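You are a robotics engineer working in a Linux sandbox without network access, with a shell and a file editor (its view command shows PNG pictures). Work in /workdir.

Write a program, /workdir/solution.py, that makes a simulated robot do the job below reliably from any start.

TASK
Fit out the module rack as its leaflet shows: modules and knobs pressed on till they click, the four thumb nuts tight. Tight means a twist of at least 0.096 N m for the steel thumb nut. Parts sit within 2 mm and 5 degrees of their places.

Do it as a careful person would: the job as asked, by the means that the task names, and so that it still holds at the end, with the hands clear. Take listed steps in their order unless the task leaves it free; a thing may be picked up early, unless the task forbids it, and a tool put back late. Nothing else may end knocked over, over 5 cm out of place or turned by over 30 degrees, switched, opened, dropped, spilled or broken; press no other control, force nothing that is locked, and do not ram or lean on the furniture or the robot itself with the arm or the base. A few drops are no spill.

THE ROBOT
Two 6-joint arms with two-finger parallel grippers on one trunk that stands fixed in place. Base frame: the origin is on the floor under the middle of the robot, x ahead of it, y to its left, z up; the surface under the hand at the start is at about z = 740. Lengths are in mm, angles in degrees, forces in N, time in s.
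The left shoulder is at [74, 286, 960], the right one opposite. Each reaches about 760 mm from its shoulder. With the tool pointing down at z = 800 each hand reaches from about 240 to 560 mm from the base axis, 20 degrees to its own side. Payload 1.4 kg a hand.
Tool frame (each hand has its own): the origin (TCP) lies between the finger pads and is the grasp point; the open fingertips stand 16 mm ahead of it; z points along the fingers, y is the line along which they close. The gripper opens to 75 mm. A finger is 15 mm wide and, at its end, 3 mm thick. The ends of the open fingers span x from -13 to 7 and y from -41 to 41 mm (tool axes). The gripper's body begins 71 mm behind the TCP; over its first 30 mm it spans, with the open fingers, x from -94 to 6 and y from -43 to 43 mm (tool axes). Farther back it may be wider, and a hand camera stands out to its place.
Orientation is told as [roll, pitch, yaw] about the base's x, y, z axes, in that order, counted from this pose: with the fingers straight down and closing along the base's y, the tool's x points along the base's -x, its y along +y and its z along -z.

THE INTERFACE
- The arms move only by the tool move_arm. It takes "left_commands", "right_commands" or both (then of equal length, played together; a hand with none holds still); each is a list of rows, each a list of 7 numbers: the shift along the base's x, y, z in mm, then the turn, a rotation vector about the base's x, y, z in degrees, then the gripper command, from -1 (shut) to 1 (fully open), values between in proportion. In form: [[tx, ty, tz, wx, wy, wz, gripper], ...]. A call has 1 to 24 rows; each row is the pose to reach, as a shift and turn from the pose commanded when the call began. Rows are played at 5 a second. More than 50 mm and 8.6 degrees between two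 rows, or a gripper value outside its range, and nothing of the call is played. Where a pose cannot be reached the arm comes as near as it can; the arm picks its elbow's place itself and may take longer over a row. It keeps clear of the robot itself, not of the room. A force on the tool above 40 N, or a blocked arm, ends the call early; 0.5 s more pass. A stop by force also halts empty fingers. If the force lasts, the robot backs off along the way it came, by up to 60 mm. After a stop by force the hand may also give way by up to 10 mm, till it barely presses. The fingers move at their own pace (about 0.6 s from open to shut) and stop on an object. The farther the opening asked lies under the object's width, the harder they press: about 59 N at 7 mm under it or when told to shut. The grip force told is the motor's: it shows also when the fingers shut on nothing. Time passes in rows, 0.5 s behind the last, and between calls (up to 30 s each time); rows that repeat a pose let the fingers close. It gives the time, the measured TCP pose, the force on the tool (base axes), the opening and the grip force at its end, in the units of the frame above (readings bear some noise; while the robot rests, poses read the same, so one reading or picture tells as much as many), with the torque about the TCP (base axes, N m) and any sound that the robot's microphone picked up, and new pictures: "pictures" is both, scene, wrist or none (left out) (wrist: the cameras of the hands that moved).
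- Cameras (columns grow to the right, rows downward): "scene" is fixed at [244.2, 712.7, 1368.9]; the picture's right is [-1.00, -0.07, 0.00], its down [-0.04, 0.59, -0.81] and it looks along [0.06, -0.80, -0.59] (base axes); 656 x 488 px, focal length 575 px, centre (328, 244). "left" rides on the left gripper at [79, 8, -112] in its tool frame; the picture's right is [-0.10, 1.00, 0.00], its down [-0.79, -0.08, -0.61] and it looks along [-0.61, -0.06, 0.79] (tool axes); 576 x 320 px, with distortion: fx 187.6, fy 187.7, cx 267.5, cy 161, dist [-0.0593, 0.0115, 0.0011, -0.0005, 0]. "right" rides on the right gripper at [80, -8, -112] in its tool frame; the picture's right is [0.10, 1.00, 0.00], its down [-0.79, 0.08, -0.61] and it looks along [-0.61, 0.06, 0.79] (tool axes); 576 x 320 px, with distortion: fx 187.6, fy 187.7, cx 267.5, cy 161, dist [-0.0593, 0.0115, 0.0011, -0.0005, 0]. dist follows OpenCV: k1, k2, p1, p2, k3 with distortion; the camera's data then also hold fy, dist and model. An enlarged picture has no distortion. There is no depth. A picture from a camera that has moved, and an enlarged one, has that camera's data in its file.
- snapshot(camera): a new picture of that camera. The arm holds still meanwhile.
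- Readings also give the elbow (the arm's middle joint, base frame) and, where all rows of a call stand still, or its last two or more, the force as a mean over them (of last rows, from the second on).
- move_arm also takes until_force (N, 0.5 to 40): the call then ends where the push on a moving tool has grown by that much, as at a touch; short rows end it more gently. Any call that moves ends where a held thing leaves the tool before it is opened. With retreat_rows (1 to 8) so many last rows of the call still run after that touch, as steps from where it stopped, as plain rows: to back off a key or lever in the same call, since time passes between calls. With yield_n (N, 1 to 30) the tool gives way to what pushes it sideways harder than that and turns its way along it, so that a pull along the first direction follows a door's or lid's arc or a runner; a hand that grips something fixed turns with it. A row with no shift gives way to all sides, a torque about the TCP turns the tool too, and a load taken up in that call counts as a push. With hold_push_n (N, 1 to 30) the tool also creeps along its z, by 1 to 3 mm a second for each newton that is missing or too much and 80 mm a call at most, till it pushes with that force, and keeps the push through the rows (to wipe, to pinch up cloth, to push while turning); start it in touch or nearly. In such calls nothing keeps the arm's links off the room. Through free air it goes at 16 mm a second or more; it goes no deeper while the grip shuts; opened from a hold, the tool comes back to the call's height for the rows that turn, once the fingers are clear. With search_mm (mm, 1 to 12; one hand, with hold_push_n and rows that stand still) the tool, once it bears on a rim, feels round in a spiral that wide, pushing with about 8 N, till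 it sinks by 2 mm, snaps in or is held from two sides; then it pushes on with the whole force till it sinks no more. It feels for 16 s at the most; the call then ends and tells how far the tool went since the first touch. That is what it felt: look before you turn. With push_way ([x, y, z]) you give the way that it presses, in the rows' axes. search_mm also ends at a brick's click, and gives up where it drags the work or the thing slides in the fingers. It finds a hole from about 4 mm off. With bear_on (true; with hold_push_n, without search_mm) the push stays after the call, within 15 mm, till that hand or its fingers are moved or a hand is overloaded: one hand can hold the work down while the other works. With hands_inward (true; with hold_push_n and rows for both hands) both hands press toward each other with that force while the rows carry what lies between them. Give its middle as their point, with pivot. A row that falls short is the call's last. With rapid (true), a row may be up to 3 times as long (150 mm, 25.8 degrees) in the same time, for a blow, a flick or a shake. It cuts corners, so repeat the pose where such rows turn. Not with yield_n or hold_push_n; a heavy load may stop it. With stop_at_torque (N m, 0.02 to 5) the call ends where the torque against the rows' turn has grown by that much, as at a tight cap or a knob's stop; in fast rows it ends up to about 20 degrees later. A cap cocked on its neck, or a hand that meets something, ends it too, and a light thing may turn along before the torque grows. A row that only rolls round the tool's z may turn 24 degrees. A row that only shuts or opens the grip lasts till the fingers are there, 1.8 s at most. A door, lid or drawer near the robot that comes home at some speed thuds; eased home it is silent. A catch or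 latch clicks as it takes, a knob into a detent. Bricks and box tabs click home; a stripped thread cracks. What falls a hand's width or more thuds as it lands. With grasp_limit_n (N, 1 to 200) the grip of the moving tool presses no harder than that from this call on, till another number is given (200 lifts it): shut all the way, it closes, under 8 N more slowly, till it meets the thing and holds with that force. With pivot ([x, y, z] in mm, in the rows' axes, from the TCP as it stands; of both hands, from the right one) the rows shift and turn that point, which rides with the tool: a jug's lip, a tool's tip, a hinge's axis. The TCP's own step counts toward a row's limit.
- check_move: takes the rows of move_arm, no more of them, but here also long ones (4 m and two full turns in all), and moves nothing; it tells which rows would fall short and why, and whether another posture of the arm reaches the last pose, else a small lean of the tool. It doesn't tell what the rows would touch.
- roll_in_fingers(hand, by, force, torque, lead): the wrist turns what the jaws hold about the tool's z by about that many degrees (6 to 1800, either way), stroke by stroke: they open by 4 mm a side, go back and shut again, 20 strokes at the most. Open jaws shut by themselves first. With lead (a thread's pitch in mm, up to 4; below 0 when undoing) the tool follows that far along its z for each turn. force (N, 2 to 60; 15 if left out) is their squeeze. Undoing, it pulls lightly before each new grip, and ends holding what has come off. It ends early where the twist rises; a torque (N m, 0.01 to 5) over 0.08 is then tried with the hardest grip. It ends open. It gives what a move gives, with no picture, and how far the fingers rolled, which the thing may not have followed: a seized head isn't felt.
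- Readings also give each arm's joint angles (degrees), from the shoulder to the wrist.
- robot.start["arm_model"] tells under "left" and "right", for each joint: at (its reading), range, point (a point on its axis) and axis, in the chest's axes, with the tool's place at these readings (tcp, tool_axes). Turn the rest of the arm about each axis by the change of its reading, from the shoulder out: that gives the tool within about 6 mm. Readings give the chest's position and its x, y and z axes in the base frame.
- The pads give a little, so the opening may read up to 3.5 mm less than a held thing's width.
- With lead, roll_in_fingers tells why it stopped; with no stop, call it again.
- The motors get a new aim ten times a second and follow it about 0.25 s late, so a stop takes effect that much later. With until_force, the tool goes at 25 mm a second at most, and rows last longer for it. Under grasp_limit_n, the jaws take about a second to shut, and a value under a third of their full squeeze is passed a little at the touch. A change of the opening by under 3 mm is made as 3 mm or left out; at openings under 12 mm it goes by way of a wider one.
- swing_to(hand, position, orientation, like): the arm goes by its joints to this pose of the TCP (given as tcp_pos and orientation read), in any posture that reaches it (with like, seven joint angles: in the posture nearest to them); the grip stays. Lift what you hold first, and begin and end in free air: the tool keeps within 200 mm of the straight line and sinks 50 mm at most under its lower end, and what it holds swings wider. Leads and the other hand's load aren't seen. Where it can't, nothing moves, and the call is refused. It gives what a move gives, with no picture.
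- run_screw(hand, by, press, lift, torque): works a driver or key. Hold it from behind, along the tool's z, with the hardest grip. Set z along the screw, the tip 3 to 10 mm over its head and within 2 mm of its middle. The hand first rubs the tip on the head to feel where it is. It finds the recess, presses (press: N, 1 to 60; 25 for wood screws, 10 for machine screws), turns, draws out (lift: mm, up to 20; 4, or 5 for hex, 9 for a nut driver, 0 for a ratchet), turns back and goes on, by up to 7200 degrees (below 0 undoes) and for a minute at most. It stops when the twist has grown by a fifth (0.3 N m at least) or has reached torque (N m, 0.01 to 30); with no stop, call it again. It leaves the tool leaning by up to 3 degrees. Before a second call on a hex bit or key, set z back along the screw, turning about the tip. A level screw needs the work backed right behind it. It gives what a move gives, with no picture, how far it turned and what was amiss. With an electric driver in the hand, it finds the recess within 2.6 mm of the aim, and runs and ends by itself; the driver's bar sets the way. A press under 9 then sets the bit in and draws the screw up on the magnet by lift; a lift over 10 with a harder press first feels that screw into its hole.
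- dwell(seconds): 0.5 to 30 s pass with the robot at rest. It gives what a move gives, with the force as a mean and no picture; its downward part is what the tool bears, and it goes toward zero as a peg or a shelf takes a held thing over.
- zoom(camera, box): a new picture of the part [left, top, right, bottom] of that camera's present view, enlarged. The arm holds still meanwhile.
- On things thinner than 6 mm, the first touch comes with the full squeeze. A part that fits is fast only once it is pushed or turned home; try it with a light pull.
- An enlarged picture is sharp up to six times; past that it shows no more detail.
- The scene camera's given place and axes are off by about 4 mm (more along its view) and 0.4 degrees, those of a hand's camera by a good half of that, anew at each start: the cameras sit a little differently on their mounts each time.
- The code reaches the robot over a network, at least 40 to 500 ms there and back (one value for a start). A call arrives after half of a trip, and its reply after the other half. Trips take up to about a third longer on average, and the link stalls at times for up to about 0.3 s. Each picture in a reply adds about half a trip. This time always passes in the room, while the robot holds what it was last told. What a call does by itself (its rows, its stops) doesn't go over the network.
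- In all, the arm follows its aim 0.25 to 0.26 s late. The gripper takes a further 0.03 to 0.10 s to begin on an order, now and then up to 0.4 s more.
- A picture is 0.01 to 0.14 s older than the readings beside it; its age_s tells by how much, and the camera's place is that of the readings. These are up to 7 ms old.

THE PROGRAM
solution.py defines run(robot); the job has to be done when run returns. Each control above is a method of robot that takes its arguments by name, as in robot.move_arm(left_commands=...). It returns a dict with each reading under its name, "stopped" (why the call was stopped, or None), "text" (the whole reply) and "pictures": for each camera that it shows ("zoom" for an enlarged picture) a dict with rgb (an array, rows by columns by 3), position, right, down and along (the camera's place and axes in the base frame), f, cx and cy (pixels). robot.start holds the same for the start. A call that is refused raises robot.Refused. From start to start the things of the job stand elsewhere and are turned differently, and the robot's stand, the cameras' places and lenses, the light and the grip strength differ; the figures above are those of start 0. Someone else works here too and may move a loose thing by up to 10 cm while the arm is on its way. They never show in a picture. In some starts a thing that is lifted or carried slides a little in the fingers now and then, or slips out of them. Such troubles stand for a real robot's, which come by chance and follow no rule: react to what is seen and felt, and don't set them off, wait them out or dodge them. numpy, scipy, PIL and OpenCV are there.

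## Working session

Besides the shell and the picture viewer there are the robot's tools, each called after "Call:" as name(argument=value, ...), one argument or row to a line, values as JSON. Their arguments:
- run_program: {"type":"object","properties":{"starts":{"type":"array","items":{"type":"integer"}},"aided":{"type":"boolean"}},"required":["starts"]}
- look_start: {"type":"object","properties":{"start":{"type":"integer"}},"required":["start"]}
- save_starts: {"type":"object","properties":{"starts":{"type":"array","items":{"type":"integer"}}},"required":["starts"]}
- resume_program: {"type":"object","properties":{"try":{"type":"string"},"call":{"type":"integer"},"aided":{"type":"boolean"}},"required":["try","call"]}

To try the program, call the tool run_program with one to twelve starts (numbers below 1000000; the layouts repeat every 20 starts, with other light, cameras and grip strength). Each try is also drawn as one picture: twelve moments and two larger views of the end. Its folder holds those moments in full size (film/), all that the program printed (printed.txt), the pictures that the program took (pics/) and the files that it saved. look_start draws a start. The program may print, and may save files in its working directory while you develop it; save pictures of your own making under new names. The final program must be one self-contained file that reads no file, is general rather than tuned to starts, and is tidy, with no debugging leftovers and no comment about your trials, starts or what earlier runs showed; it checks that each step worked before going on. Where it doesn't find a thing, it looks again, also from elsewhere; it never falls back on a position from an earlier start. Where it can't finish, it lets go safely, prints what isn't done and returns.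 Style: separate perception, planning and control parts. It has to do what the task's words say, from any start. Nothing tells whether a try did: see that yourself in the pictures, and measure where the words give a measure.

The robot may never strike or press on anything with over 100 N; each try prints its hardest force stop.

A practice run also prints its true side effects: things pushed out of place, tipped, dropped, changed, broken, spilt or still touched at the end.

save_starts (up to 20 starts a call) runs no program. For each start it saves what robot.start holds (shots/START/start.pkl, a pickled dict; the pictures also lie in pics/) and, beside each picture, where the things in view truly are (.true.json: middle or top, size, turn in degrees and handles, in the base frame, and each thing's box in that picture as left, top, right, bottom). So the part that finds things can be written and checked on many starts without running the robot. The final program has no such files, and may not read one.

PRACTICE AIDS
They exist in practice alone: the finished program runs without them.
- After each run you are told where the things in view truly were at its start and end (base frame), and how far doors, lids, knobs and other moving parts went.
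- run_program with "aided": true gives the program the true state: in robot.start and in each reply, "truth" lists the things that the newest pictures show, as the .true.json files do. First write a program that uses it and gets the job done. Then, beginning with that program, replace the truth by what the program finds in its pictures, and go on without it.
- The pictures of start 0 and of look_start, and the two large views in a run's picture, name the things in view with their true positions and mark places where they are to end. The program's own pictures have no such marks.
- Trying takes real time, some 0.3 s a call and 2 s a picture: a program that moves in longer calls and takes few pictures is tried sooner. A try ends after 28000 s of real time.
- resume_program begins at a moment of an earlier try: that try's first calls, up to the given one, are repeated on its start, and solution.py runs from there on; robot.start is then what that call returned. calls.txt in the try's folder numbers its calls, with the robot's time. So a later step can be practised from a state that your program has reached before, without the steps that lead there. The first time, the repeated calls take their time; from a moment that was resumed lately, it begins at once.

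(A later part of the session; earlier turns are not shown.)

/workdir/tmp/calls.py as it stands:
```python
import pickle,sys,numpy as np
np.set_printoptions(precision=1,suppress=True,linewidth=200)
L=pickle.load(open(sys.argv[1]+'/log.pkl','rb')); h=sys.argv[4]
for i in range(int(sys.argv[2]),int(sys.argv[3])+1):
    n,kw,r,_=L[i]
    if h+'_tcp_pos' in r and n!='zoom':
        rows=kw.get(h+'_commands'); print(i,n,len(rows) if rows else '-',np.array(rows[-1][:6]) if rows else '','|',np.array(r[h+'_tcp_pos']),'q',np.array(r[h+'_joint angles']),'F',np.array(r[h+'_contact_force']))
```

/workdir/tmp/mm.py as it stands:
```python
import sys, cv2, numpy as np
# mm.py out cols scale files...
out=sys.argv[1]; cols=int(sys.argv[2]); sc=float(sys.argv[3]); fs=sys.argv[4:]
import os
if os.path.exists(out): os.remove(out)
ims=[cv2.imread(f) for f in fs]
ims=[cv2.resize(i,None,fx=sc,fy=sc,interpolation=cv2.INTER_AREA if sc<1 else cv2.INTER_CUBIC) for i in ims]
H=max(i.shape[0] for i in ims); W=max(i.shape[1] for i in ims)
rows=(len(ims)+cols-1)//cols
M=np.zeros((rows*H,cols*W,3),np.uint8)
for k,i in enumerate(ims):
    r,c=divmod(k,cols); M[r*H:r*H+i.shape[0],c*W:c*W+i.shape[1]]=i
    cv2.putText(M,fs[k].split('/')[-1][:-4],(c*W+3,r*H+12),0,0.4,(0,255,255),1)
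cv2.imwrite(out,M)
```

Call:
run_program(
  starts=[253,252,247,255,258,259,242,254,256,243],
)

```text
start 253: the program ran to its end; ended at 2331 s after 1053 calls; force stops 0; side effects: none; picture: runs/033_start253/film.png
truly, at the start (base frame, mm): red module middle [521.0, -225.0, 786.0], turned -90.0 degrees; large red knob middle [406.0, 195.0, 758.0], turned -139.0 degrees; small red knob middle [408.0, 6.0, 758.0], turned -84.0 degrees; steel thumb nut middle [358.0, -1.0, 756.0], turned -5.0 degrees; blue module middle [521.0, 190.0, 786.0], turned -90.0 degrees; large blue knob middle [372.0, -107.0, 758.0], turned -127.0 degrees; small blue knob middle [265.0, -48.0, 748.0], turned -95.0 degrees; steel thumb nut middle [353.0, 131.0, 756.0], turned -26.0 degrees; yellow module middle [543.0, -127.0, 770.0], turned 92.0 degrees; large yellow knob middle [406.0, -154.0, 758.0], turned -108.0 degrees; small yellow knob middle [402.0, 85.0, 758.0], turned -63.0 degrees; green module middle [619.0, 301.0, 770.0], turned -11.0 degrees; large green knob middle [408.0, -208.0, 758.0], turned -124.0 degrees; small green knob middle [397.0, 360.0, 748.0], turned 180.0 degrees; steel thumb nut middle [358.0, 183.0, 756.0], turned 59.0 degrees; grey project board middle [451.0, 20.0, 745.0], turned -90.0 degrees
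truly, at the end (base frame, mm): red module middle [511.0, 83.0, 799.0], turned -90.0 degrees; small red knob middle [557.0, 83.0, 826.0], turned -110.0 degrees; steel thumb nut middle [451.0, 41.0, 822.0], turned -65.0 degrees; blue module middle [511.0, 41.0, 799.0], turned -90.0 degrees; large blue knob middle [485.0, 41.0, 826.0], turned -89.0 degrees; small blue knob middle [557.0, 41.0, 826.0], turned 89.0 degrees; yellow module middle [511.0, -1.0, 799.0], turned -90.0 degrees; large yellow knob middle [485.0, -1.0, 826.0], turned 172.0 degrees; small yellow knob middle [557.0, -1.0, 826.0], turned -117.0 degrees; steel thumb nut middle [451.0, -43.0, 822.0], turned -100.0 degrees; green module middle [511.0, -43.0, 799.0], turned -90.0 degrees; large green knob middle [485.0, -43.0, 826.0], turned -45.0 degrees; small green knob middle [557.0, -43.0, 826.0], turned 106.0 degrees; tape tray middle [354.0, 475.0, 765.0], turned -90.0 degrees; folded teal t-shirt middle [465.0, -479.0, 769.0], turned -89.0 degrees; folded teal t-shirt middle [482.0, -474.0, 749.0], turned -91.0 degrees
[979] Setback: the green small knob is not as it was last seen.
[1053] The rack is fitted out.

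start 252: the program ran to its end; ended at 2688 s after 1015 calls; force stops 0; side effects: none; picture: runs/033_start252/film.png
truly, at the start (base frame, mm): red module middle [601.0, -302.0, 770.0], turned 74.0 degrees; large red knob middle [310.0, -28.0, 758.0], turned -177.0 degrees; small red knob middle [403.0, 15.0, 758.0], turned 175.0 degrees; steel thumb nut middle [351.0, -10.0, 756.0], turned 160.0 degrees; blue module middle [521.0, 140.0, 786.0], turned -90.0 degrees; large blue knob middle [350.0, 105.0, 758.0], turned 137.0 degrees; small blue knob middle [452.0, -296.0, 758.0], turned 149.0 degrees; steel thumb nut middle [614.0, 47.0, 756.0], turned -123.0 degrees; yellow module middle [538.0, -167.0, 770.0], turned -83.0 degrees; large yellow knob middle [615.0, -51.0, 758.0], turned 16.0 degrees; small yellow knob middle [314.0, 59.0, 758.0], turned -62.0 degrees; steel thumb nut middle [380.0, -226.0, 756.0], turned -97.0 degrees; green module middle [525.0, 250.0, 770.0], turned 151.0 degrees; large green knob middle [399.0, -268.0, 758.0], turned 125.0 degrees; small green knob middle [374.0, 184.0, 758.0], turned -103.0 degrees; steel thumb nut middle [427.0, 108.0, 756.0], turned 6.0 degrees
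truly, at the end (base frame, mm): red module middle [511.0, 33.0, 799.0], turned -90.0 degrees; large red knob middle [485.0, 33.0, 826.0], turned -152.0 degrees; small red knob middle [403.0, 15.0, 758.0], turned 175.0 degrees; steel thumb nut middle [451.0, -92.0, 822.0], turned 167.0 degrees; blue module middle [511.0, -9.0, 799.0], turned -90.0 degrees; large blue knob middle [485.0, -9.0, 826.0], turned 47.0 degrees; small blue knob middle [452.0, -296.0, 758.0], turned 149.0 degrees; steel thumb nut middle [451.0, -8.0, 822.0], turned -128.0 degrees; yellow module middle [511.0, -51.0, 799.0], turned -90.0 degrees; large yellow knob middle [632.0, -28.0, 751.0], turned -86.0 degrees; small yellow knob middle [314.0, 59.0, 758.0], turned -62.0 degrees; steel thumb nut middle [451.0, -50.0, 822.0], turned 42.0 degrees; green module middle [511.0, -93.0, 799.0], turned -90.0 degrees; large green knob middle [485.0, -93.0, 826.0], turned 56.0 degrees; small green knob middle [374.0, 184.0, 758.0], turned -103.0 degrees; steel thumb nut middle [451.0, 34.0, 822.0], turned 65.0 degrees
[790] Setback: the fingers did not close on the yellow large knob as planned.
[810] Setback: no hand can bring the yellow large knob to its place.
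[832] Setback: the yellow large knob is not to be seen.
[838] Setback: no hand can bring the yellow large knob to its place.
[869] Setback: no hand can bring the yellow large knob to its place.
[886] Setback: no hand can bring the yellow large knob to its place.
[893] Setback: no hand can bring the yellow large knob to its place.
[900] Setback: no hand can bring the yellow large knob to its place.
[902] Setback: no hand can bring the yellow large knob to its place.
[909] Setback: no hand can bring the yellow large knob to its place.
[919] Setback: no hand can bring the yellow large knob to its place.
[926] Setback: no hand can bring the yellow large knob to its place.
[984] Setback: the yellow large knob is not to be seen.
[989] Setback: no hand can bring the yellow large knob to its place.
[1015] Setback: the yellow large knob is not to be seen.
ABORT

start 247: the program ran to its end; ended at 2265 s after 1027 calls; force stops 0; side effects: none; picture: runs/033_start247/film.png
truly, at the start (base frame, mm): red module middle [492.0, -220.0, 770.0], turned 90.0 degrees; large red knob middle [403.0, -107.0, 758.0], turned 1.0 degrees; small red knob middle [364.0, 102.0, 758.0], turned -2.0 degrees; steel thumb nut middle [335.0, 60.0, 756.0], turned 115.0 degrees; blue module middle [554.0, 176.0, 770.0], turned -106.0 degrees; large blue knob middle [638.0, 50.0, 751.0], turned 95.0 degrees; small blue knob middle [276.0, -84.0, 748.0], turned -156.0 degrees; steel thumb nut middle [403.0, 107.0, 756.0], turned -169.0 degrees; yellow module middle [521.0, -150.0, 786.0], turned -90.0 degrees; large yellow knob middle [361.0, -67.0, 758.0], turned 88.0 degrees; small yellow knob middle [308.0, -129.0, 758.0], turned 58.0 degrees; steel thumb nut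 middle [370.0, 18.0, 756.0], turned -178.0 degrees; green module middle [438.0, 280.0, 770.0], turned -91.0 degrees; large green knob middle [275.0, -46.0, 753.0], turned -93.0 degrees; small green knob middle [427.0, 333.0, 758.0], turned -141.0 degrees; steel thumb nut middle [409.0, -43.0, 756.0], turned -154.0 degrees
truly, at the end (base frame, mm): red module middle [511.0, 83.0, 799.0], turned -90.0 degrees; large red knob middle [485.0, 83.0, 826.0], turned 64.0 degrees; small red knob middle [557.0, 83.0, 826.0], turned -84.0 degrees; steel thumb nut middle [451.0, -43.0, 822.0], turned -162.0 degrees; blue module middle [511.0, 41.0, 799.0], turned -90.0 degrees; large blue knob middle [485.0, 41.0, 826.0], turned 72.0 degrees; small blue knob middle [557.0, 41.0, 826.0], turned -124.0 degrees; steel thumb nut middle [451.0, -1.0, 822.0], turned -173.0 degrees; yellow module middle [511.0, -1.0, 799.0], turned -90.0 degrees; large yellow knob middle [485.0, -1.0, 826.0], turned -163.0 degrees; small yellow knob middle [557.0, -1.0, 826.0], turned 83.0 degrees; steel thumb nut middle [451.0, 83.0, 822.0], turned -90.0 degrees; green module middle [511.0, -43.0, 799.0], turned -90.0 degrees; large green knob middle [485.0, -43.0, 826.0], turned -105.0 degrees; small green knob middle [557.0, -43.0, 826.0], turned 172.0 degrees; steel thumb nut middle [451.0, 41.0, 822.0], turned -130.0 degrees
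[1027] The rack is fitted out.

start 255: the program ran to its end; ended at 2421 s after 1054 calls; force stops 0; side effects: none; picture: runs/033_start255/film.png
truly, at the start (base frame, mm): red module middle [522.0, -229.0, 770.0], turned -84.0 degrees; large red knob middle [560.0, -66.0, 758.0], turned 124.0 degrees; small red knob middle [458.0, 202.0, 758.0], turned -141.0 degrees; steel thumb nut middle [344.0, 63.0, 756.0], turned 17.0 degrees; blue module middle [435.0, 164.0, 770.0], turned -87.0 degrees; large blue knob middle [282.0, 186.0, 758.0], turned 86.0 degrees; small blue knob middle [372.0, -203.0, 758.0], turned 18.0 degrees; steel thumb nut middle [592.0, -7.0, 746.0], turned -136.0 degrees; yellow module middle [471.0, -150.0, 786.0], turned -90.0 degrees; large yellow knob middle [327.0, 19.0, 758.0], turned -75.0 degrees; small yellow knob middle [277.0, -81.0, 758.0], turned 24.0 degrees; steel thumb nut middle [390.0, 215.0, 756.0], turned 139.0 degrees; green module middle [478.0, 304.0, 770.0], turned -75.0 degrees; large green knob middle [257.0, -253.0, 758.0], turned -33.0 degrees; small green knob middle [216.0, 199.0, 748.0], turned -88.0 degrees; steel thumb nut middle [277.0, -12.0, 756.0], turned -50.0 degrees
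truly, at the end (base frame, mm): red module middle [462.0, 83.0, 799.0], turned -90.0 degrees; large red knob middle [436.0, 83.0, 826.0], turned 43.0 degrees; small red knob middle [508.0, 83.0, 826.0], turned -93.0 degrees; steel thumb nut middle [401.0, 41.0, 822.0], turned 93.0 degrees; blue module middle [461.0, 41.0, 799.0], turned -90.0 degrees; large blue knob middle [435.0, 41.0, 826.0], turned 133.0 degrees; small blue knob middle [507.0, 41.0, 826.0], turned -49.0 degrees; steel thumb nut middle [401.0, -43.0, 822.0], turned 97.0 degrees; yellow module middle [461.0, -1.0, 799.0], turned -90.0 degrees; large yellow knob middle [435.0, -1.0, 826.0], turned 62.0 degrees; small yellow knob middle [507.0, -1.0, 826.0], turned -79.0 degrees; steel thumb nut middle [402.0, 83.0, 822.0], turned -157.0 degrees; green module middle [461.0, -43.0, 799.0], turned -90.0 degrees; large green knob middle [435.0, -43.0, 826.0], turned 50.0 degrees; small green knob middle [507.0, -43.0, 826.0], turned -54.0 degrees; steel thumb nut middle [401.0, -1.0, 822.0], turned 10.0 degrees
[1054] The rack is fitted out.

start 258: the program ran to its end; ended at 2166 s after 1031 calls; force stops 0; side effects: none; picture: runs/033_start258/film.png
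truly, at the start (base frame, mm): red module middle [613.0, -158.0, 769.0], turned 3.0 degrees; large red knob middle [355.0, 134.0, 758.0], turned 91.0 degrees; small red knob middle [380.0, -57.0, 758.0], turned -174.0 degrees; steel thumb nut middle [338.0, 190.0, 756.0], turned -69.0 degrees; blue module middle [498.0, 217.0, 770.0], turned -91.0 degrees; large blue knob middle [359.0, 76.0, 758.0], turned -112.0 degrees; small blue knob middle [315.0, -188.0, 758.0], turned 95.0 degrees; steel thumb nut middle [614.0, 132.0, 756.0], turned 105.0 degrees; yellow module middle [503.0, -91.0, 770.0], turned -68.0 degrees; large yellow knob middle [385.0, -98.0, 758.0], turned -1.0 degrees; small yellow knob middle [394.0, 186.0, 758.0], turned -164.0 degrees; steel thumb nut middle [350.0, 20.0, 756.0], turned -160.0 degrees; green module middle [536.0, 338.0, 770.0], turned -81.0 degrees; large green knob middle [371.0, -221.0, 758.0], turned -94.0 degrees; small green knob middle [307.0, 280.0, 758.0], turned 62.0 degrees; steel thumb nut middle [371.0, 248.0, 756.0], turned 106.0 degrees
truly, at the end (base frame, mm): red module middle [511.0, 133.0, 799.0], turned -90.0 degrees; large red knob middle [485.0, 133.0, 826.0], turned -175.0 degrees; small red knob middle [557.0, 133.0, 826.0], turned -151.0 degrees; steel thumb nut middle [451.0, 91.0, 822.0], turned 47.0 degrees; blue module middle [511.0, 91.0, 799.0], turned -90.0 degrees; large blue knob middle [485.0, 91.0, 826.0], turned 27.0 degrees; small blue knob middle [557.0, 91.0, 826.0], turned 125.0 degrees; steel thumb nut middle [451.0, 49.0, 822.0], turned 121.0 degrees; yellow module middle [511.0, 49.0, 799.0], turned -90.0 degrees; large yellow knob middle [485.0, 49.0, 826.0], turned 26.0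 degrees; small yellow knob middle [557.0, 49.0, 826.0], turned 100.0 degrees; steel thumb nut middle [451.0, 7.0, 822.0], turned 156.0 degrees; green module middle [511.0, 7.0, 799.0], turned -90.0 degrees; large green knob middle [485.0, 7.0, 826.0], turned -164.0 degrees; small green knob middle [557.0, 7.0, 826.0], turned 112.0 degrees; steel thumb nut middle [451.0, 133.0, 822.0], turned 84.0 degrees
[113] Setback: the right arm stopped: stopped in row 7 (right hand): the held thing left the tool; the commanded pose is now the measured one.
[1031] The rack is fitted out.

start 259: the program ran to its end; ended at 2104 s after 924 calls; force stops 0; side effects: none; picture: runs/033_start259/film.png
truly, at the start (base frame, mm): red module middle [535.0, -364.0, 770.0], turned -87.0 degrees; large red knob middle [348.0, -256.0, 758.0], turned -26.0 degrees; small red knob middle [356.0, -13.0, 758.0], turned -9.0 degrees; steel thumb nut middle [468.0, 43.0, 756.0], turned -3.0 degrees; blue module middle [471.0, 90.0, 786.0], turned -90.0 degrees; large blue knob middle [303.0, 81.0, 758.0], turned -53.0 degrees; small blue knob middle [376.0, -297.0, 758.0], turned 130.0 degrees; steel thumb nut middle [557.0, -14.0, 756.0], turned 3.0 degrees; yellow module middle [471.0, -250.0, 786.0], turned -90.0 degrees; large yellow knob middle [315.0, 31.0, 758.0], turned 73.0 degrees; small yellow knob middle [309.0, -195.0, 758.0], turned 64.0 degrees; steel thumb nut middle [329.0, -151.0, 756.0], turned 36.0 degrees; green module middle [471.0, 165.0, 786.0], turned -90.0 degrees; large green knob middle [320.0, -362.0, 758.0], turned -13.0 degrees; small green knob middle [519.0, 209.0, 758.0], turned 169.0 degrees; steel thumb nut middle [357.0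, 115.0, 756.0], turned 18.0 degrees
truly, at the end (base frame, mm): red module middle [462.0, -16.0, 799.0], turned -90.0 degrees; large red knob middle [436.0, -16.0, 826.0], turned -100.0 degrees; small red knob middle [508.0, -17.0, 826.0], turned 16.0 degrees; steel thumb nut middle [401.0, -100.0, 822.0], turned 76.0 degrees; blue module middle [461.0, -58.0, 799.0], turned -90.0 degrees; large blue knob middle [435.0, -58.0, 826.0], turned -3.0 degrees; small blue knob middle [507.0, -59.0, 826.0], turned 74.0 degrees; steel thumb nut middle [401.0, -142.0, 822.0], turned 65.0 degrees; yellow module middle [461.0, -100.0, 799.0], turned -90.0 degrees; large yellow knob middle [435.0, -100.0, 826.0], turned 45.0 degrees; small yellow knob middle [507.0, -101.0, 826.0], turned 134.0 degrees; steel thumb nut middle [401.0, -58.0, 822.0], turned -29.0 degrees; green module middle [461.0, -142.0, 799.0], turned -90.0 degrees; large green knob middle [435.0, -142.0, 826.0], turned 65.0 degrees; small green knob middle [507.0, -143.0, 826.0], turned 70.0 degrees; steel thumb nut middle [402.0, -16.0, 822.0], turned -43.0 degrees
[924] The rack is fitted out.

start 242: the program ran to its end; ended at 2079 s after 919 calls; force stops 0; side effects: none; picture: runs/033_start242/film.png
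truly, at the start (base frame, mm): red module middle [471.0, -125.0, 786.0], turned -90.0 degrees; large red knob middle [310.0, 217.0, 758.0], turned 82.0 degrees; small red knob middle [557.0, 147.0, 758.0], turned 48.0 degrees; steel thumb nut middle [303.0, -19.0, 756.0], turned -49.0 degrees; blue module middle [471.0, 290.0, 786.0], turned -90.0 degrees; large blue knob middle [357.0, 244.0, 758.0], turned -152.0 degrees; small blue knob middle [536.0, -176.0, 758.0], turned -9.0 degrees; steel thumb nut middle [346.0, 288.0, 756.0], turned 71.0 degrees; yellow module middle [461.0, -35.0, 770.0], turned 87.0 degrees; large yellow knob middle [293.0, 265.0, 758.0], turned -148.0 degrees; small yellow knob middle [256.0, -31.0, 758.0], turned 145.0 degrees; steel thumb nut middle [577.0, 18.0, 749.0], turned -90.0 degrees; green module middle [432.0, 410.0, 770.0], turned -64.0 degrees; large green knob middle [358.0, -133.0, 758.0], turned -127.0 degrees; small green knob middle [555.0, 351.0, 758.0], turned -46.0 degrees; steel thumb nut middle [316.0, 123.0, 756.0], turned 97.0 degrees
truly, at the end (base frame, mm): red module middle [461.0, 183.0, 799.0], turned -90.0 degrees; large red knob middle [435.0, 184.0, 826.0], turned 28.0 degrees; small red knob middle [507.0, 183.0, 826.0], turned 17.0 degrees; steel thumb nut middle [401.0, 99.0, 822.0], turned -111.0 degrees; blue module middle [461.0, 141.0, 799.0], turned -90.0 degrees; large blue knob middle [435.0, 141.0, 826.0], turned 126.0 degrees; small blue knob middle [507.0, 141.0, 826.0], turned 30.0 degrees; steel thumb nut middle [401.0, 183.0, 822.0], turned -67.0 degrees; yellow module middle [461.0, 99.0, 799.0], turned -90.0 degrees; large yellow knob middle [435.0, 99.0, 826.0], turned 131.0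 degrees; small yellow knob middle [507.0, 99.0, 826.0], turned -134.0 degrees; steel thumb nut middle [401.0, 57.0, 822.0], turned -178.0 degrees; green module middle [461.0, 57.0, 799.0], turned -90.0 degrees; large green knob middle [435.0, 57.0, 826.0], turned -33.0 degrees; small green knob middle [507.0, 57.0, 826.0], turned -56.0 degrees; steel thumb nut middle [401.0, 141.0, 822.0], turned 176.0 degrees
[689] Setback: the fingers did not close on the blue large knob as planned.
[919] The rack is fitted out.

start 254: the program ran to its end; ended at 2188 s after 765 calls; force stops 0; side effects: none; picture: runs/033_start254/film.png
truly, at the start (base frame, mm): red module middle [521.0, -175.0, 786.0], turned -90.0 degrees; large red knob middle [339.0, 65.0, 758.0], turned -13.0 degrees; small red knob middle [351.0, 249.0, 758.0], turned 39.0 degrees; blue module middle [549.0, 234.0, 770.0], turned 78.0 degrees; large blue knob middle [400.0, 148.0, 758.0], turned -121.0 degrees; small blue knob middle [401.0, -137.0, 758.0], turned -64.0 degrees; steel thumb nut middle [394.0, 87.0, 756.0], turned -124.0 degrees; yellow module middle [521.0, -100.0, 786.0], turned -90.0 degrees; large yellow knob middle [328.0, 19.0, 758.0], turned 33.0 degrees; small yellow knob middle [314.0, -37.0, 758.0], turned -48.0 degrees; steel thumb nut middle [643.0, -72.0, 746.0], turned 41.0 degrees; green module middle [503.0, 364.0, 770.0], turned -72.0 degrees; large green knob middle [322.0, -139.0, 758.0], turned -61.0 degrees; small green knob middle [293.0, 255.0, 758.0], turned 88.0 degrees; steel thumb nut middle [425.0, -72.0, 756.0], turned 34.0 degrees; grey project board middle [451.0, 70.0, 745.0], turned -90.0 degrees
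truly, at the end (base frame, mm): red module middle [511.0, 133.0, 799.0], turned -90.0 degrees; large red knob middle [339.0, 65.0, 758.0], turned -13.0 degrees; small red knob middle [351.0, 249.0, 758.0], turned 39.0 degrees; steel thumb nut middle [607.0, 5.0, 756.0], turned 176.0 degrees; blue module middle [511.0, 91.0, 799.0], turned -90.0 degrees; large blue knob middle [400.0, 148.0, 758.0], turned -121.0 degrees; small blue knob middle [401.0, -137.0, 758.0], turned -64.0 degrees; steel thumb nut middle [451.0, 133.0, 822.0], turned -174.0 degrees; yellow module middle [511.0, 49.0, 799.0], turned -90.0 degrees; large yellow knob middle [328.0, 19.0, 758.0], turned 33.0 degrees; small yellow knob middle [314.0, -37.0, 758.0], turned -48.0 degrees; steel thumb nut middle [451.0, 49.0, 822.0], turned 36.0 degrees; green module middle [511.0, 7.0, 799.0], turned -90.0 degrees; large green knob middle [324.0, -144.0, 758.0], turned -61.0 degrees; small green knob middle [293.0, 255.0, 758.0], turned 88.0 degrees; steel thumb nut middle [451.0, 91.0, 822.0], turned 29.0 degrees
[376] Setback: no hand can bring the thumb nut to its place.
[687] Setback: no hand can bring the thumb nut to its place.
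[699] Setback: no hand can bring the thumb nut to its place.
[709] Setback: no hand can bring the thumb nut to its place.
[719] Setback: no hand can bring the thumb nut to its place.
[724] Setback: no hand can bring the thumb nut to its place.
[726] Setback: no hand can bring the thumb nut to its place.
[728] Setback: no hand can bring the thumb nut to its place.
[730] Setback: no hand can bring the thumb nut to its place.
[732] Setback: no hand can bring the thumb nut to its place.
[739] Setback: no hand can bring the thumb nut to its place.
[746] Setback: no hand can bring the thumb nut to its place.
[753] Setback: no hand can bring the thumb nut to its place.
[763] Setback: no hand can bring the thumb nut to its place.
[765] Setback: no hand can bring the thumb nut to its place.
ABORT

start 256: the program ran to its end; ended at 2306 s after 1102 calls; force stops 0; side effects: none; picture: runs/033_start256/film.png
truly, at the start (base frame, mm): red module middle [471.0, -317.0, 770.0], turned -91.0 degrees; large red knob middle [269.0, -53.0, 758.0], turned 124.0 degrees; small red knob middle [350.0, -37.0, 758.0], turned -123.0 degrees; steel thumb nut middle [263.0, 12.0, 756.0], turned -116.0 degrees; blue module middle [506.0, 141.0, 770.0], turned -93.0 degrees; large blue knob middle [286.0, 170.0, 758.0], turned 90.0 degrees; small blue knob middle [251.0, -230.0, 758.0], turned 60.0 degrees; steel thumb nut middle [280.0, -163.0, 756.0], turned 76.0 degrees; yellow module middle [471.0, -200.0, 786.0], turned -90.0 degrees; large yellow knob middle [338.0, 135.0, 758.0], turned 16.0 degrees; small yellow knob middle [305.0, -13.0, 758.0], turned -159.0 degrees; steel thumb nut middle [272.0, -113.0, 756.0], turned -152.0 degrees; green module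 middle [456.0, 219.0, 770.0], turned 100.0 degrees; large green knob middle [392.0, -253.0, 758.0], turned 28.0 degrees; small green knob middle [246.0, 85.0, 758.0], turned -39.0 degrees; steel thumb nut middle [564.0, -33.0, 756.0], turned -4.0 degrees
truly, at the end (base frame, mm): red module middle [462.0, 33.0, 799.0], turned -90.0 degrees; large red knob middle [436.0, 33.0, 826.0], turned 93.0 degrees; small red knob middle [508.0, 33.0, 826.0], turned -164.0 degrees; steel thumb nut middle [401.0, -9.0, 822.0], turned 165.0 degrees; blue module middle [461.0, -9.0, 799.0], turned -90.0 degrees; large blue knob middle [435.0, -9.0, 826.0], turned 49.0 degrees; small blue knob middle [507.0, -8.0, 826.0], turned 15.0 degrees; steel thumb nut middle [402.0, 33.0, 822.0], turned 52.0 degrees; yellow module middle [461.0, -51.0, 799.0], turned -90.0 degrees; large yellow knob middle [435.0, -51.0, 826.0], turned -40.0 degrees; small yellow knob middle [507.0, -51.0, 826.0], turned 126.0 degrees; steel thumb nut middle [401.0, -51.0, 822.0], turned 174.0 degrees; green module middle [461.0, -93.0, 799.0], turned -90.0 degrees; large green knob middle [435.0, -93.0, 826.0], turned -92.0 degrees; small green knob middle [507.0, -93.0, 826.0], turned -76.0 degrees; steel thumb nut middle [401.0, -93.0, 822.0], turned -46.0 degrees
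[340] Setback: the thumb nut does not find its seat.
[436] Setback: the thumb nut does not find its seat.
[1102] The rack is fitted out.

start 243: the program ran to its end; ended at 2519 s after 1060 calls; force stops 0; side effects: none; picture: runs/033_start243/film.png
truly, at the start (base frame, mm): red module middle [473.0, -200.0, 770.0], turned -91.0 degrees; large red knob middle [303.0, 123.0, 758.0], turned -69.0 degrees; small red knob middle [231.0, 204.0, 758.0], turned -97.0 degrees; steel thumb nut middle [513.0, 160.0, 756.0], turned 35.0 degrees; blue module middle [421.0, 240.0, 786.0], turned -90.0 degrees; large blue knob middle [236.0, 270.0, 758.0], turned 90.0 degrees; small blue knob middle [205.0, -115.0, 758.0], turned 167.0 degrees; steel thumb nut middle [306.0, -112.0, 756.0], turned -105.0 degrees; yellow module middle [421.0, -100.0, 786.0], turned -90.0 degrees; large yellow knob middle [418.0, 196.0, 758.0], turned -93.0 degrees; small yellow knob middle [265.0, 219.0, 758.0], turned 148.0 degrees; steel thumb nut middle [209.0, 1.0, 756.0], turned -99.0 degrees; green module middle [304.0, 323.0, 770.0], turned 5.0 degrees; large green knob middle [279.0, -215.0, 758.0], turned 99.0 degrees; small green knob middle [459.0, 355.0, 758.0], turned -52.0 degrees; steel thumb nut middle [314.0, 77.0, 756.0], turned -78.0 degrees
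truly, at the end (base frame, mm): red module middle [411.0, 133.0, 799.0], turned -90.0 degrees; large red knob middle [385.0, 133.0, 826.0], turned 73.0 degrees; small red knob middle [457.0, 133.0, 826.0], turned -121.0 degrees; steel thumb nut middle [351.0, 49.0, 822.0], turned -38.0 degrees; blue module middle [411.0, 91.0, 799.0], turned -90.0 degrees; large blue knob middle [385.0, 91.0, 826.0], turned -20.0 degrees; small blue knob middle [457.0, 91.0, 826.0], turned -16.0 degrees; yellow module middle [411.0, 49.0, 799.0], turned -90.0 degrees; large yellow knob middle [385.0, 49.0, 826.0], turned -174.0 degrees; small yellow knob middle [457.0, 49.0, 826.0], turned 48.0 degrees; steel thumb nut middle [351.0, 91.0, 822.0], turned -62.0 degrees; green module middle [411.0, 7.0, 799.0], turned -90.0 degrees; large green knob middle [385.0, 7.0, 826.0], turned 55.0 degrees; small green knob middle [457.0, 7.0, 826.0], turned -73.0 degrees; steel thumb nut middle [351.0, 133.0, 822.0], turned 32.0 degrees; tape tray middle [254.0, 525.0, 765.0], turned -90.0 degrees
[117] Setback: the right arm stopped: stopped in row 7 (right hand): the held thing left the tool; the commanded pose is now the measured one.
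[161] Setback: the right arm stopped: stopped in row 8 (right hand): the held thing left the tool; the commanded pose is now the measured one.
[345] Setback: the green module has shifted in the fingers.
[390] Setback: the left arm stopped: stopped in row 14 (left hand): the arm was blocked; the commanded pose is now the measured one.
[1060] The rack is fitted out.
```

```bash
cd /workdir; export OPENBLAS_NUM_THREADS=1; d=runs/033_start252; grep -n "SNATCH" $d/trace.txt | cut -d: -f2- | head -5; awk -F'[][]' '$2>=776 && $2<=812' $d/trace.txt | grep -v "verdict\|NOPLAN" | cut -c1-170 | head -32; python3 tmp/calls.py $d 778 792 right;  python3 tmp/calls.py $d 778 792 left | tail -8; python3 tmp/mm.py tmp/m.png 2 1 $(for n in $(seq 779 812); do [ -f $d/o0$n.jpg ] && echo $d/o0$n.jpg; done | head -6)
```

```text
[393]  SNATCH thumb nut 12.43 None
[782]  SNATCH yellow large knob right cost 11.70 w26/36 yaw30 tilt30 roll30
[810]  SNATCH yellow large knob None
[838]  SNATCH yellow large knob None
[869]  SNATCH yellow large knob None
[776]    go [ 0.2 -0.2 -1.9  0.2  0.3 -0. ]
[777]     see l f736 cam [-0.1  0.  -0.1  0.1 -0.   0. ] R0.62 rm0.81 bm0.64 ym0.79 gm0.79 tn0.59 tn0.70 rlk0.61 blk0.59
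[777]    height 0.08
[777] FIT large blue True 2012.40 cpu 2.91
[782]     see r f713 cam [-0.3 -0.5  0.5  0.1 -0.  -0. ] R0.74 ym0.83 gm0.76
[782]  examined yellow large knob [103.8 -21.5   8.3] a0 0.82
[782]  SNATCH yellow large knob right cost 11.70 w26/36 yaw30 tilt30 roll30
[784]     see r f514 cam [-0.1  0.2  1.1 -0.1 -0.2 -0.1] R0.71 bm0.82 ym0.80 gm0.75 ylk0.73
[785]    go [-0.2 -1.4 -0.5 -0.1  0.5 -0.3]
[786]     see r f731 cam [-0.1  0.2  0.3 -0.   0.  -0. ] gm0.54
[787]    go [ 1.6 -0.7  0.9  0.  -0.1 -0.1]
[788]    dip [ 1.2  2.3  0.7  0.4 -0.8  0.5] F[-9.4 -2.6  1.9] Mz -0.04 op 35.5
[789]    fingers F[-7.3 -2.3  2.2] Mz -0.01 op 0.0 moved [-2.4  2.   0.1]
[790]    fingers F[ 0.5  0.3 -0.3] Mz -0.02 op 36.0 moved [1.2 0.4 0.8]
[790] PRINT Setback: the fingers did not close on the yellow large knob as planned.
[793]     see r f698 cam [ 0.  -0.2 -0.3 -0.   0.  -0. ] R0.76 ym0.81 gm0.80
[798]     see l f679 cam [-0.  -0.2  1.  -0.3  0.2 -0. ] R0.54 B0.85 rm0.79 bm0.73 ym0.75
[798]  examined yellow large knob REFUTED [104.7 -21.    8.3]
[803]     see r f350 cam [-0.5  0.1  0.4 -0.1 -0.1 -0.1] R0.84 B0.84 rm0.84 bm0.78 ym0.83 gm0.76 tn0.82 tn0.74 tn0.77 tn0.77 rlk0.62 blk0.70
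[808]     see l f350 cam [ 0.3 -0.2  0.2 -0.  -0.1  0. ] R0.72 B0.85 rm0.80 bm0.84 tn0.75 rlk0.67 rsk0.83 ysk0.83
[808] SEARCHED 1 2102.60 cpu 2.18
[810]     see l f682 cam [-0.2 -0.4  0.4 -0.  -0.  -0.1] R0.86 rm0.82 bm0.83
[810]  examined yellow large knob [120.5   2.1   0.3] a90 0.70
[810]  SNATCH yellow large knob None
[810] PRINT Setback: no hand can bring the yellow large knob to its place.
[812]     see l f350 cam [ 0.4  0.  -0.6  0.  -0.   0.1] R0.82 B0.85 rm0.78 bm0.78 ym0.83 gm0.76 tn0.81 tn0.83 tn0.81 tn0.74 rlk0.81 blk0.72 rsk0.82 ysk0.80
778 move_arm -  | [ 177.9 -408.3 1057.6] q [-42.2 -25.5   0.  105.3  84.3  90.4   0.1] F [-0.1 -0.3 -0.3]
779 move_arm -  | [ 178.1 -408.4 1057.5] q [-42.3 -25.5   0.  105.3  84.3  90.4   0.1] F [ 0.5 -0.1 -0.1]
780 move_arm 24 [ 389.1  303.6 -160.3    2.1  -12.5  100. ] | [ 563.3 -107.4  902.5] q [ 18.6  53.5   0.   45.2  59.8  73.7 -35.3] F [-13.6  -3.9  -3. ]
781 move_arm 5 [ -0.   26.8 -15.7   0.3  -0.6   4.1] | [563.  -80.7 883.4] q [ 21.2  56.9   0.   43.3  58.3  73.2 -36.8] F [-6.9 -2.1 -2. ]
783 move_arm 12 [ 54.4  22.6 -22.4  28.4  15.5 -32.8] | [619.3 -54.3 863. ] q [14.9 69.6  0.  31.9 43.9 56.8  4.5] F [-8.7 -1.3  0.6]
785 move_arm 11 [ -4.8  -2.4 -75.    0.1   1.8   0. ] | [616.8 -56.2 792.2] q [14.6 73.3  0.  40.5 32.9 56.4  4.9] F [-2.2  0.   1.5]
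787 move_arm 5 [ 3.   6.1 14.6  0.2 -2.4  1.2] | [617.7 -53.1 793.9] q [14.9 73.2  0.  40.5 32.4 56.3  4.6] F [ 0.1  0.5 -0.9]
788 move_arm 11 [ -7.    2.3 -41.9  -0.4   1.5   0.3] | [616.8 -49.  767.4] q [15.2 75.5  0.  42.2 27.8 56.   4.5] F [-9.4 -2.6  1.9]
789 move_arm 9 [0. 0. 0. 0. 0. 0.] | [615.  -46.8 768.3] q [15.3 75.7  0.  41.8 28.1 55.   4.5] F [-7.3 -2.3  2.2]
790 move_arm 4 [0. 0. 0. 0. 0. 0.] | [616.7 -47.7 769.2] q [15.1 75.7  0.  41.8 27.8 55.   4.6] F [ 0.5  0.3 -0.3]
791 move_arm 11 [  8.1  -0.1 112.4   1.1  -2.4   0.1] | [617.8 -49.5 858.5] q [15.1 70.4  0.  31.9 43.  55.3  4.3] F [ 7.5  1.9 -0.7]
792 move_arm 12 [-61.5  -6.   16.2 -28.3 -16.5  30.2] | [558.9 -55.8 877.6] q [ 23.4  56.3   0.   46.2  53.8  72.5 -34.5] F [ 2.7  0.8 -0.3]
783 move_arm -  | [ 181.9  405.7 1056.9] q [-41.4 -25.9   0.  105.7  83.6  89.8   0.9] F [1.4 0.2 1.2]
785 move_arm -  | [ 181.7  405.9 1056.8] q [-41.4 -25.9   0.  105.7  83.6  89.8   0.9] F [2.  0.  1.7]
787 move_arm -  | [ 181.7  405.9 1056.7] q [-41.4 -25.9   0.  105.8  83.6  89.8   0.9] F [1.5 0.4 1.3]
788 move_arm -  | [ 181.6  405.8 1056.7] q [-41.4 -25.9   0.  105.8  83.6  89.8   0.9] F [1.7 0.4 1.9]
789 move_arm -  | [ 181.5  405.8 1056.6] q [-41.4 -25.9   0.  105.8  83.6  89.8   0.9] F [1.9 0.5 0.5]
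790 move_arm -  | [ 181.5  405.8 1056.5] q [-41.4 -25.9   0.  105.8  83.7  89.8   0.9] F [ 1.5 -0.5  0.9]
791 move_arm -  | [ 181.4  405.7 1056.5] q [-41.4 -25.9   0.  105.8  83.7  89.8   0.9] F [1.4 0.5 0.7]
792 move_arm -  | [ 181.4  405.7 1056.4] q [-41.5 -25.9   0.  105.8  83.7  89.8   0.9] F [1.3 0.  1.8]
```

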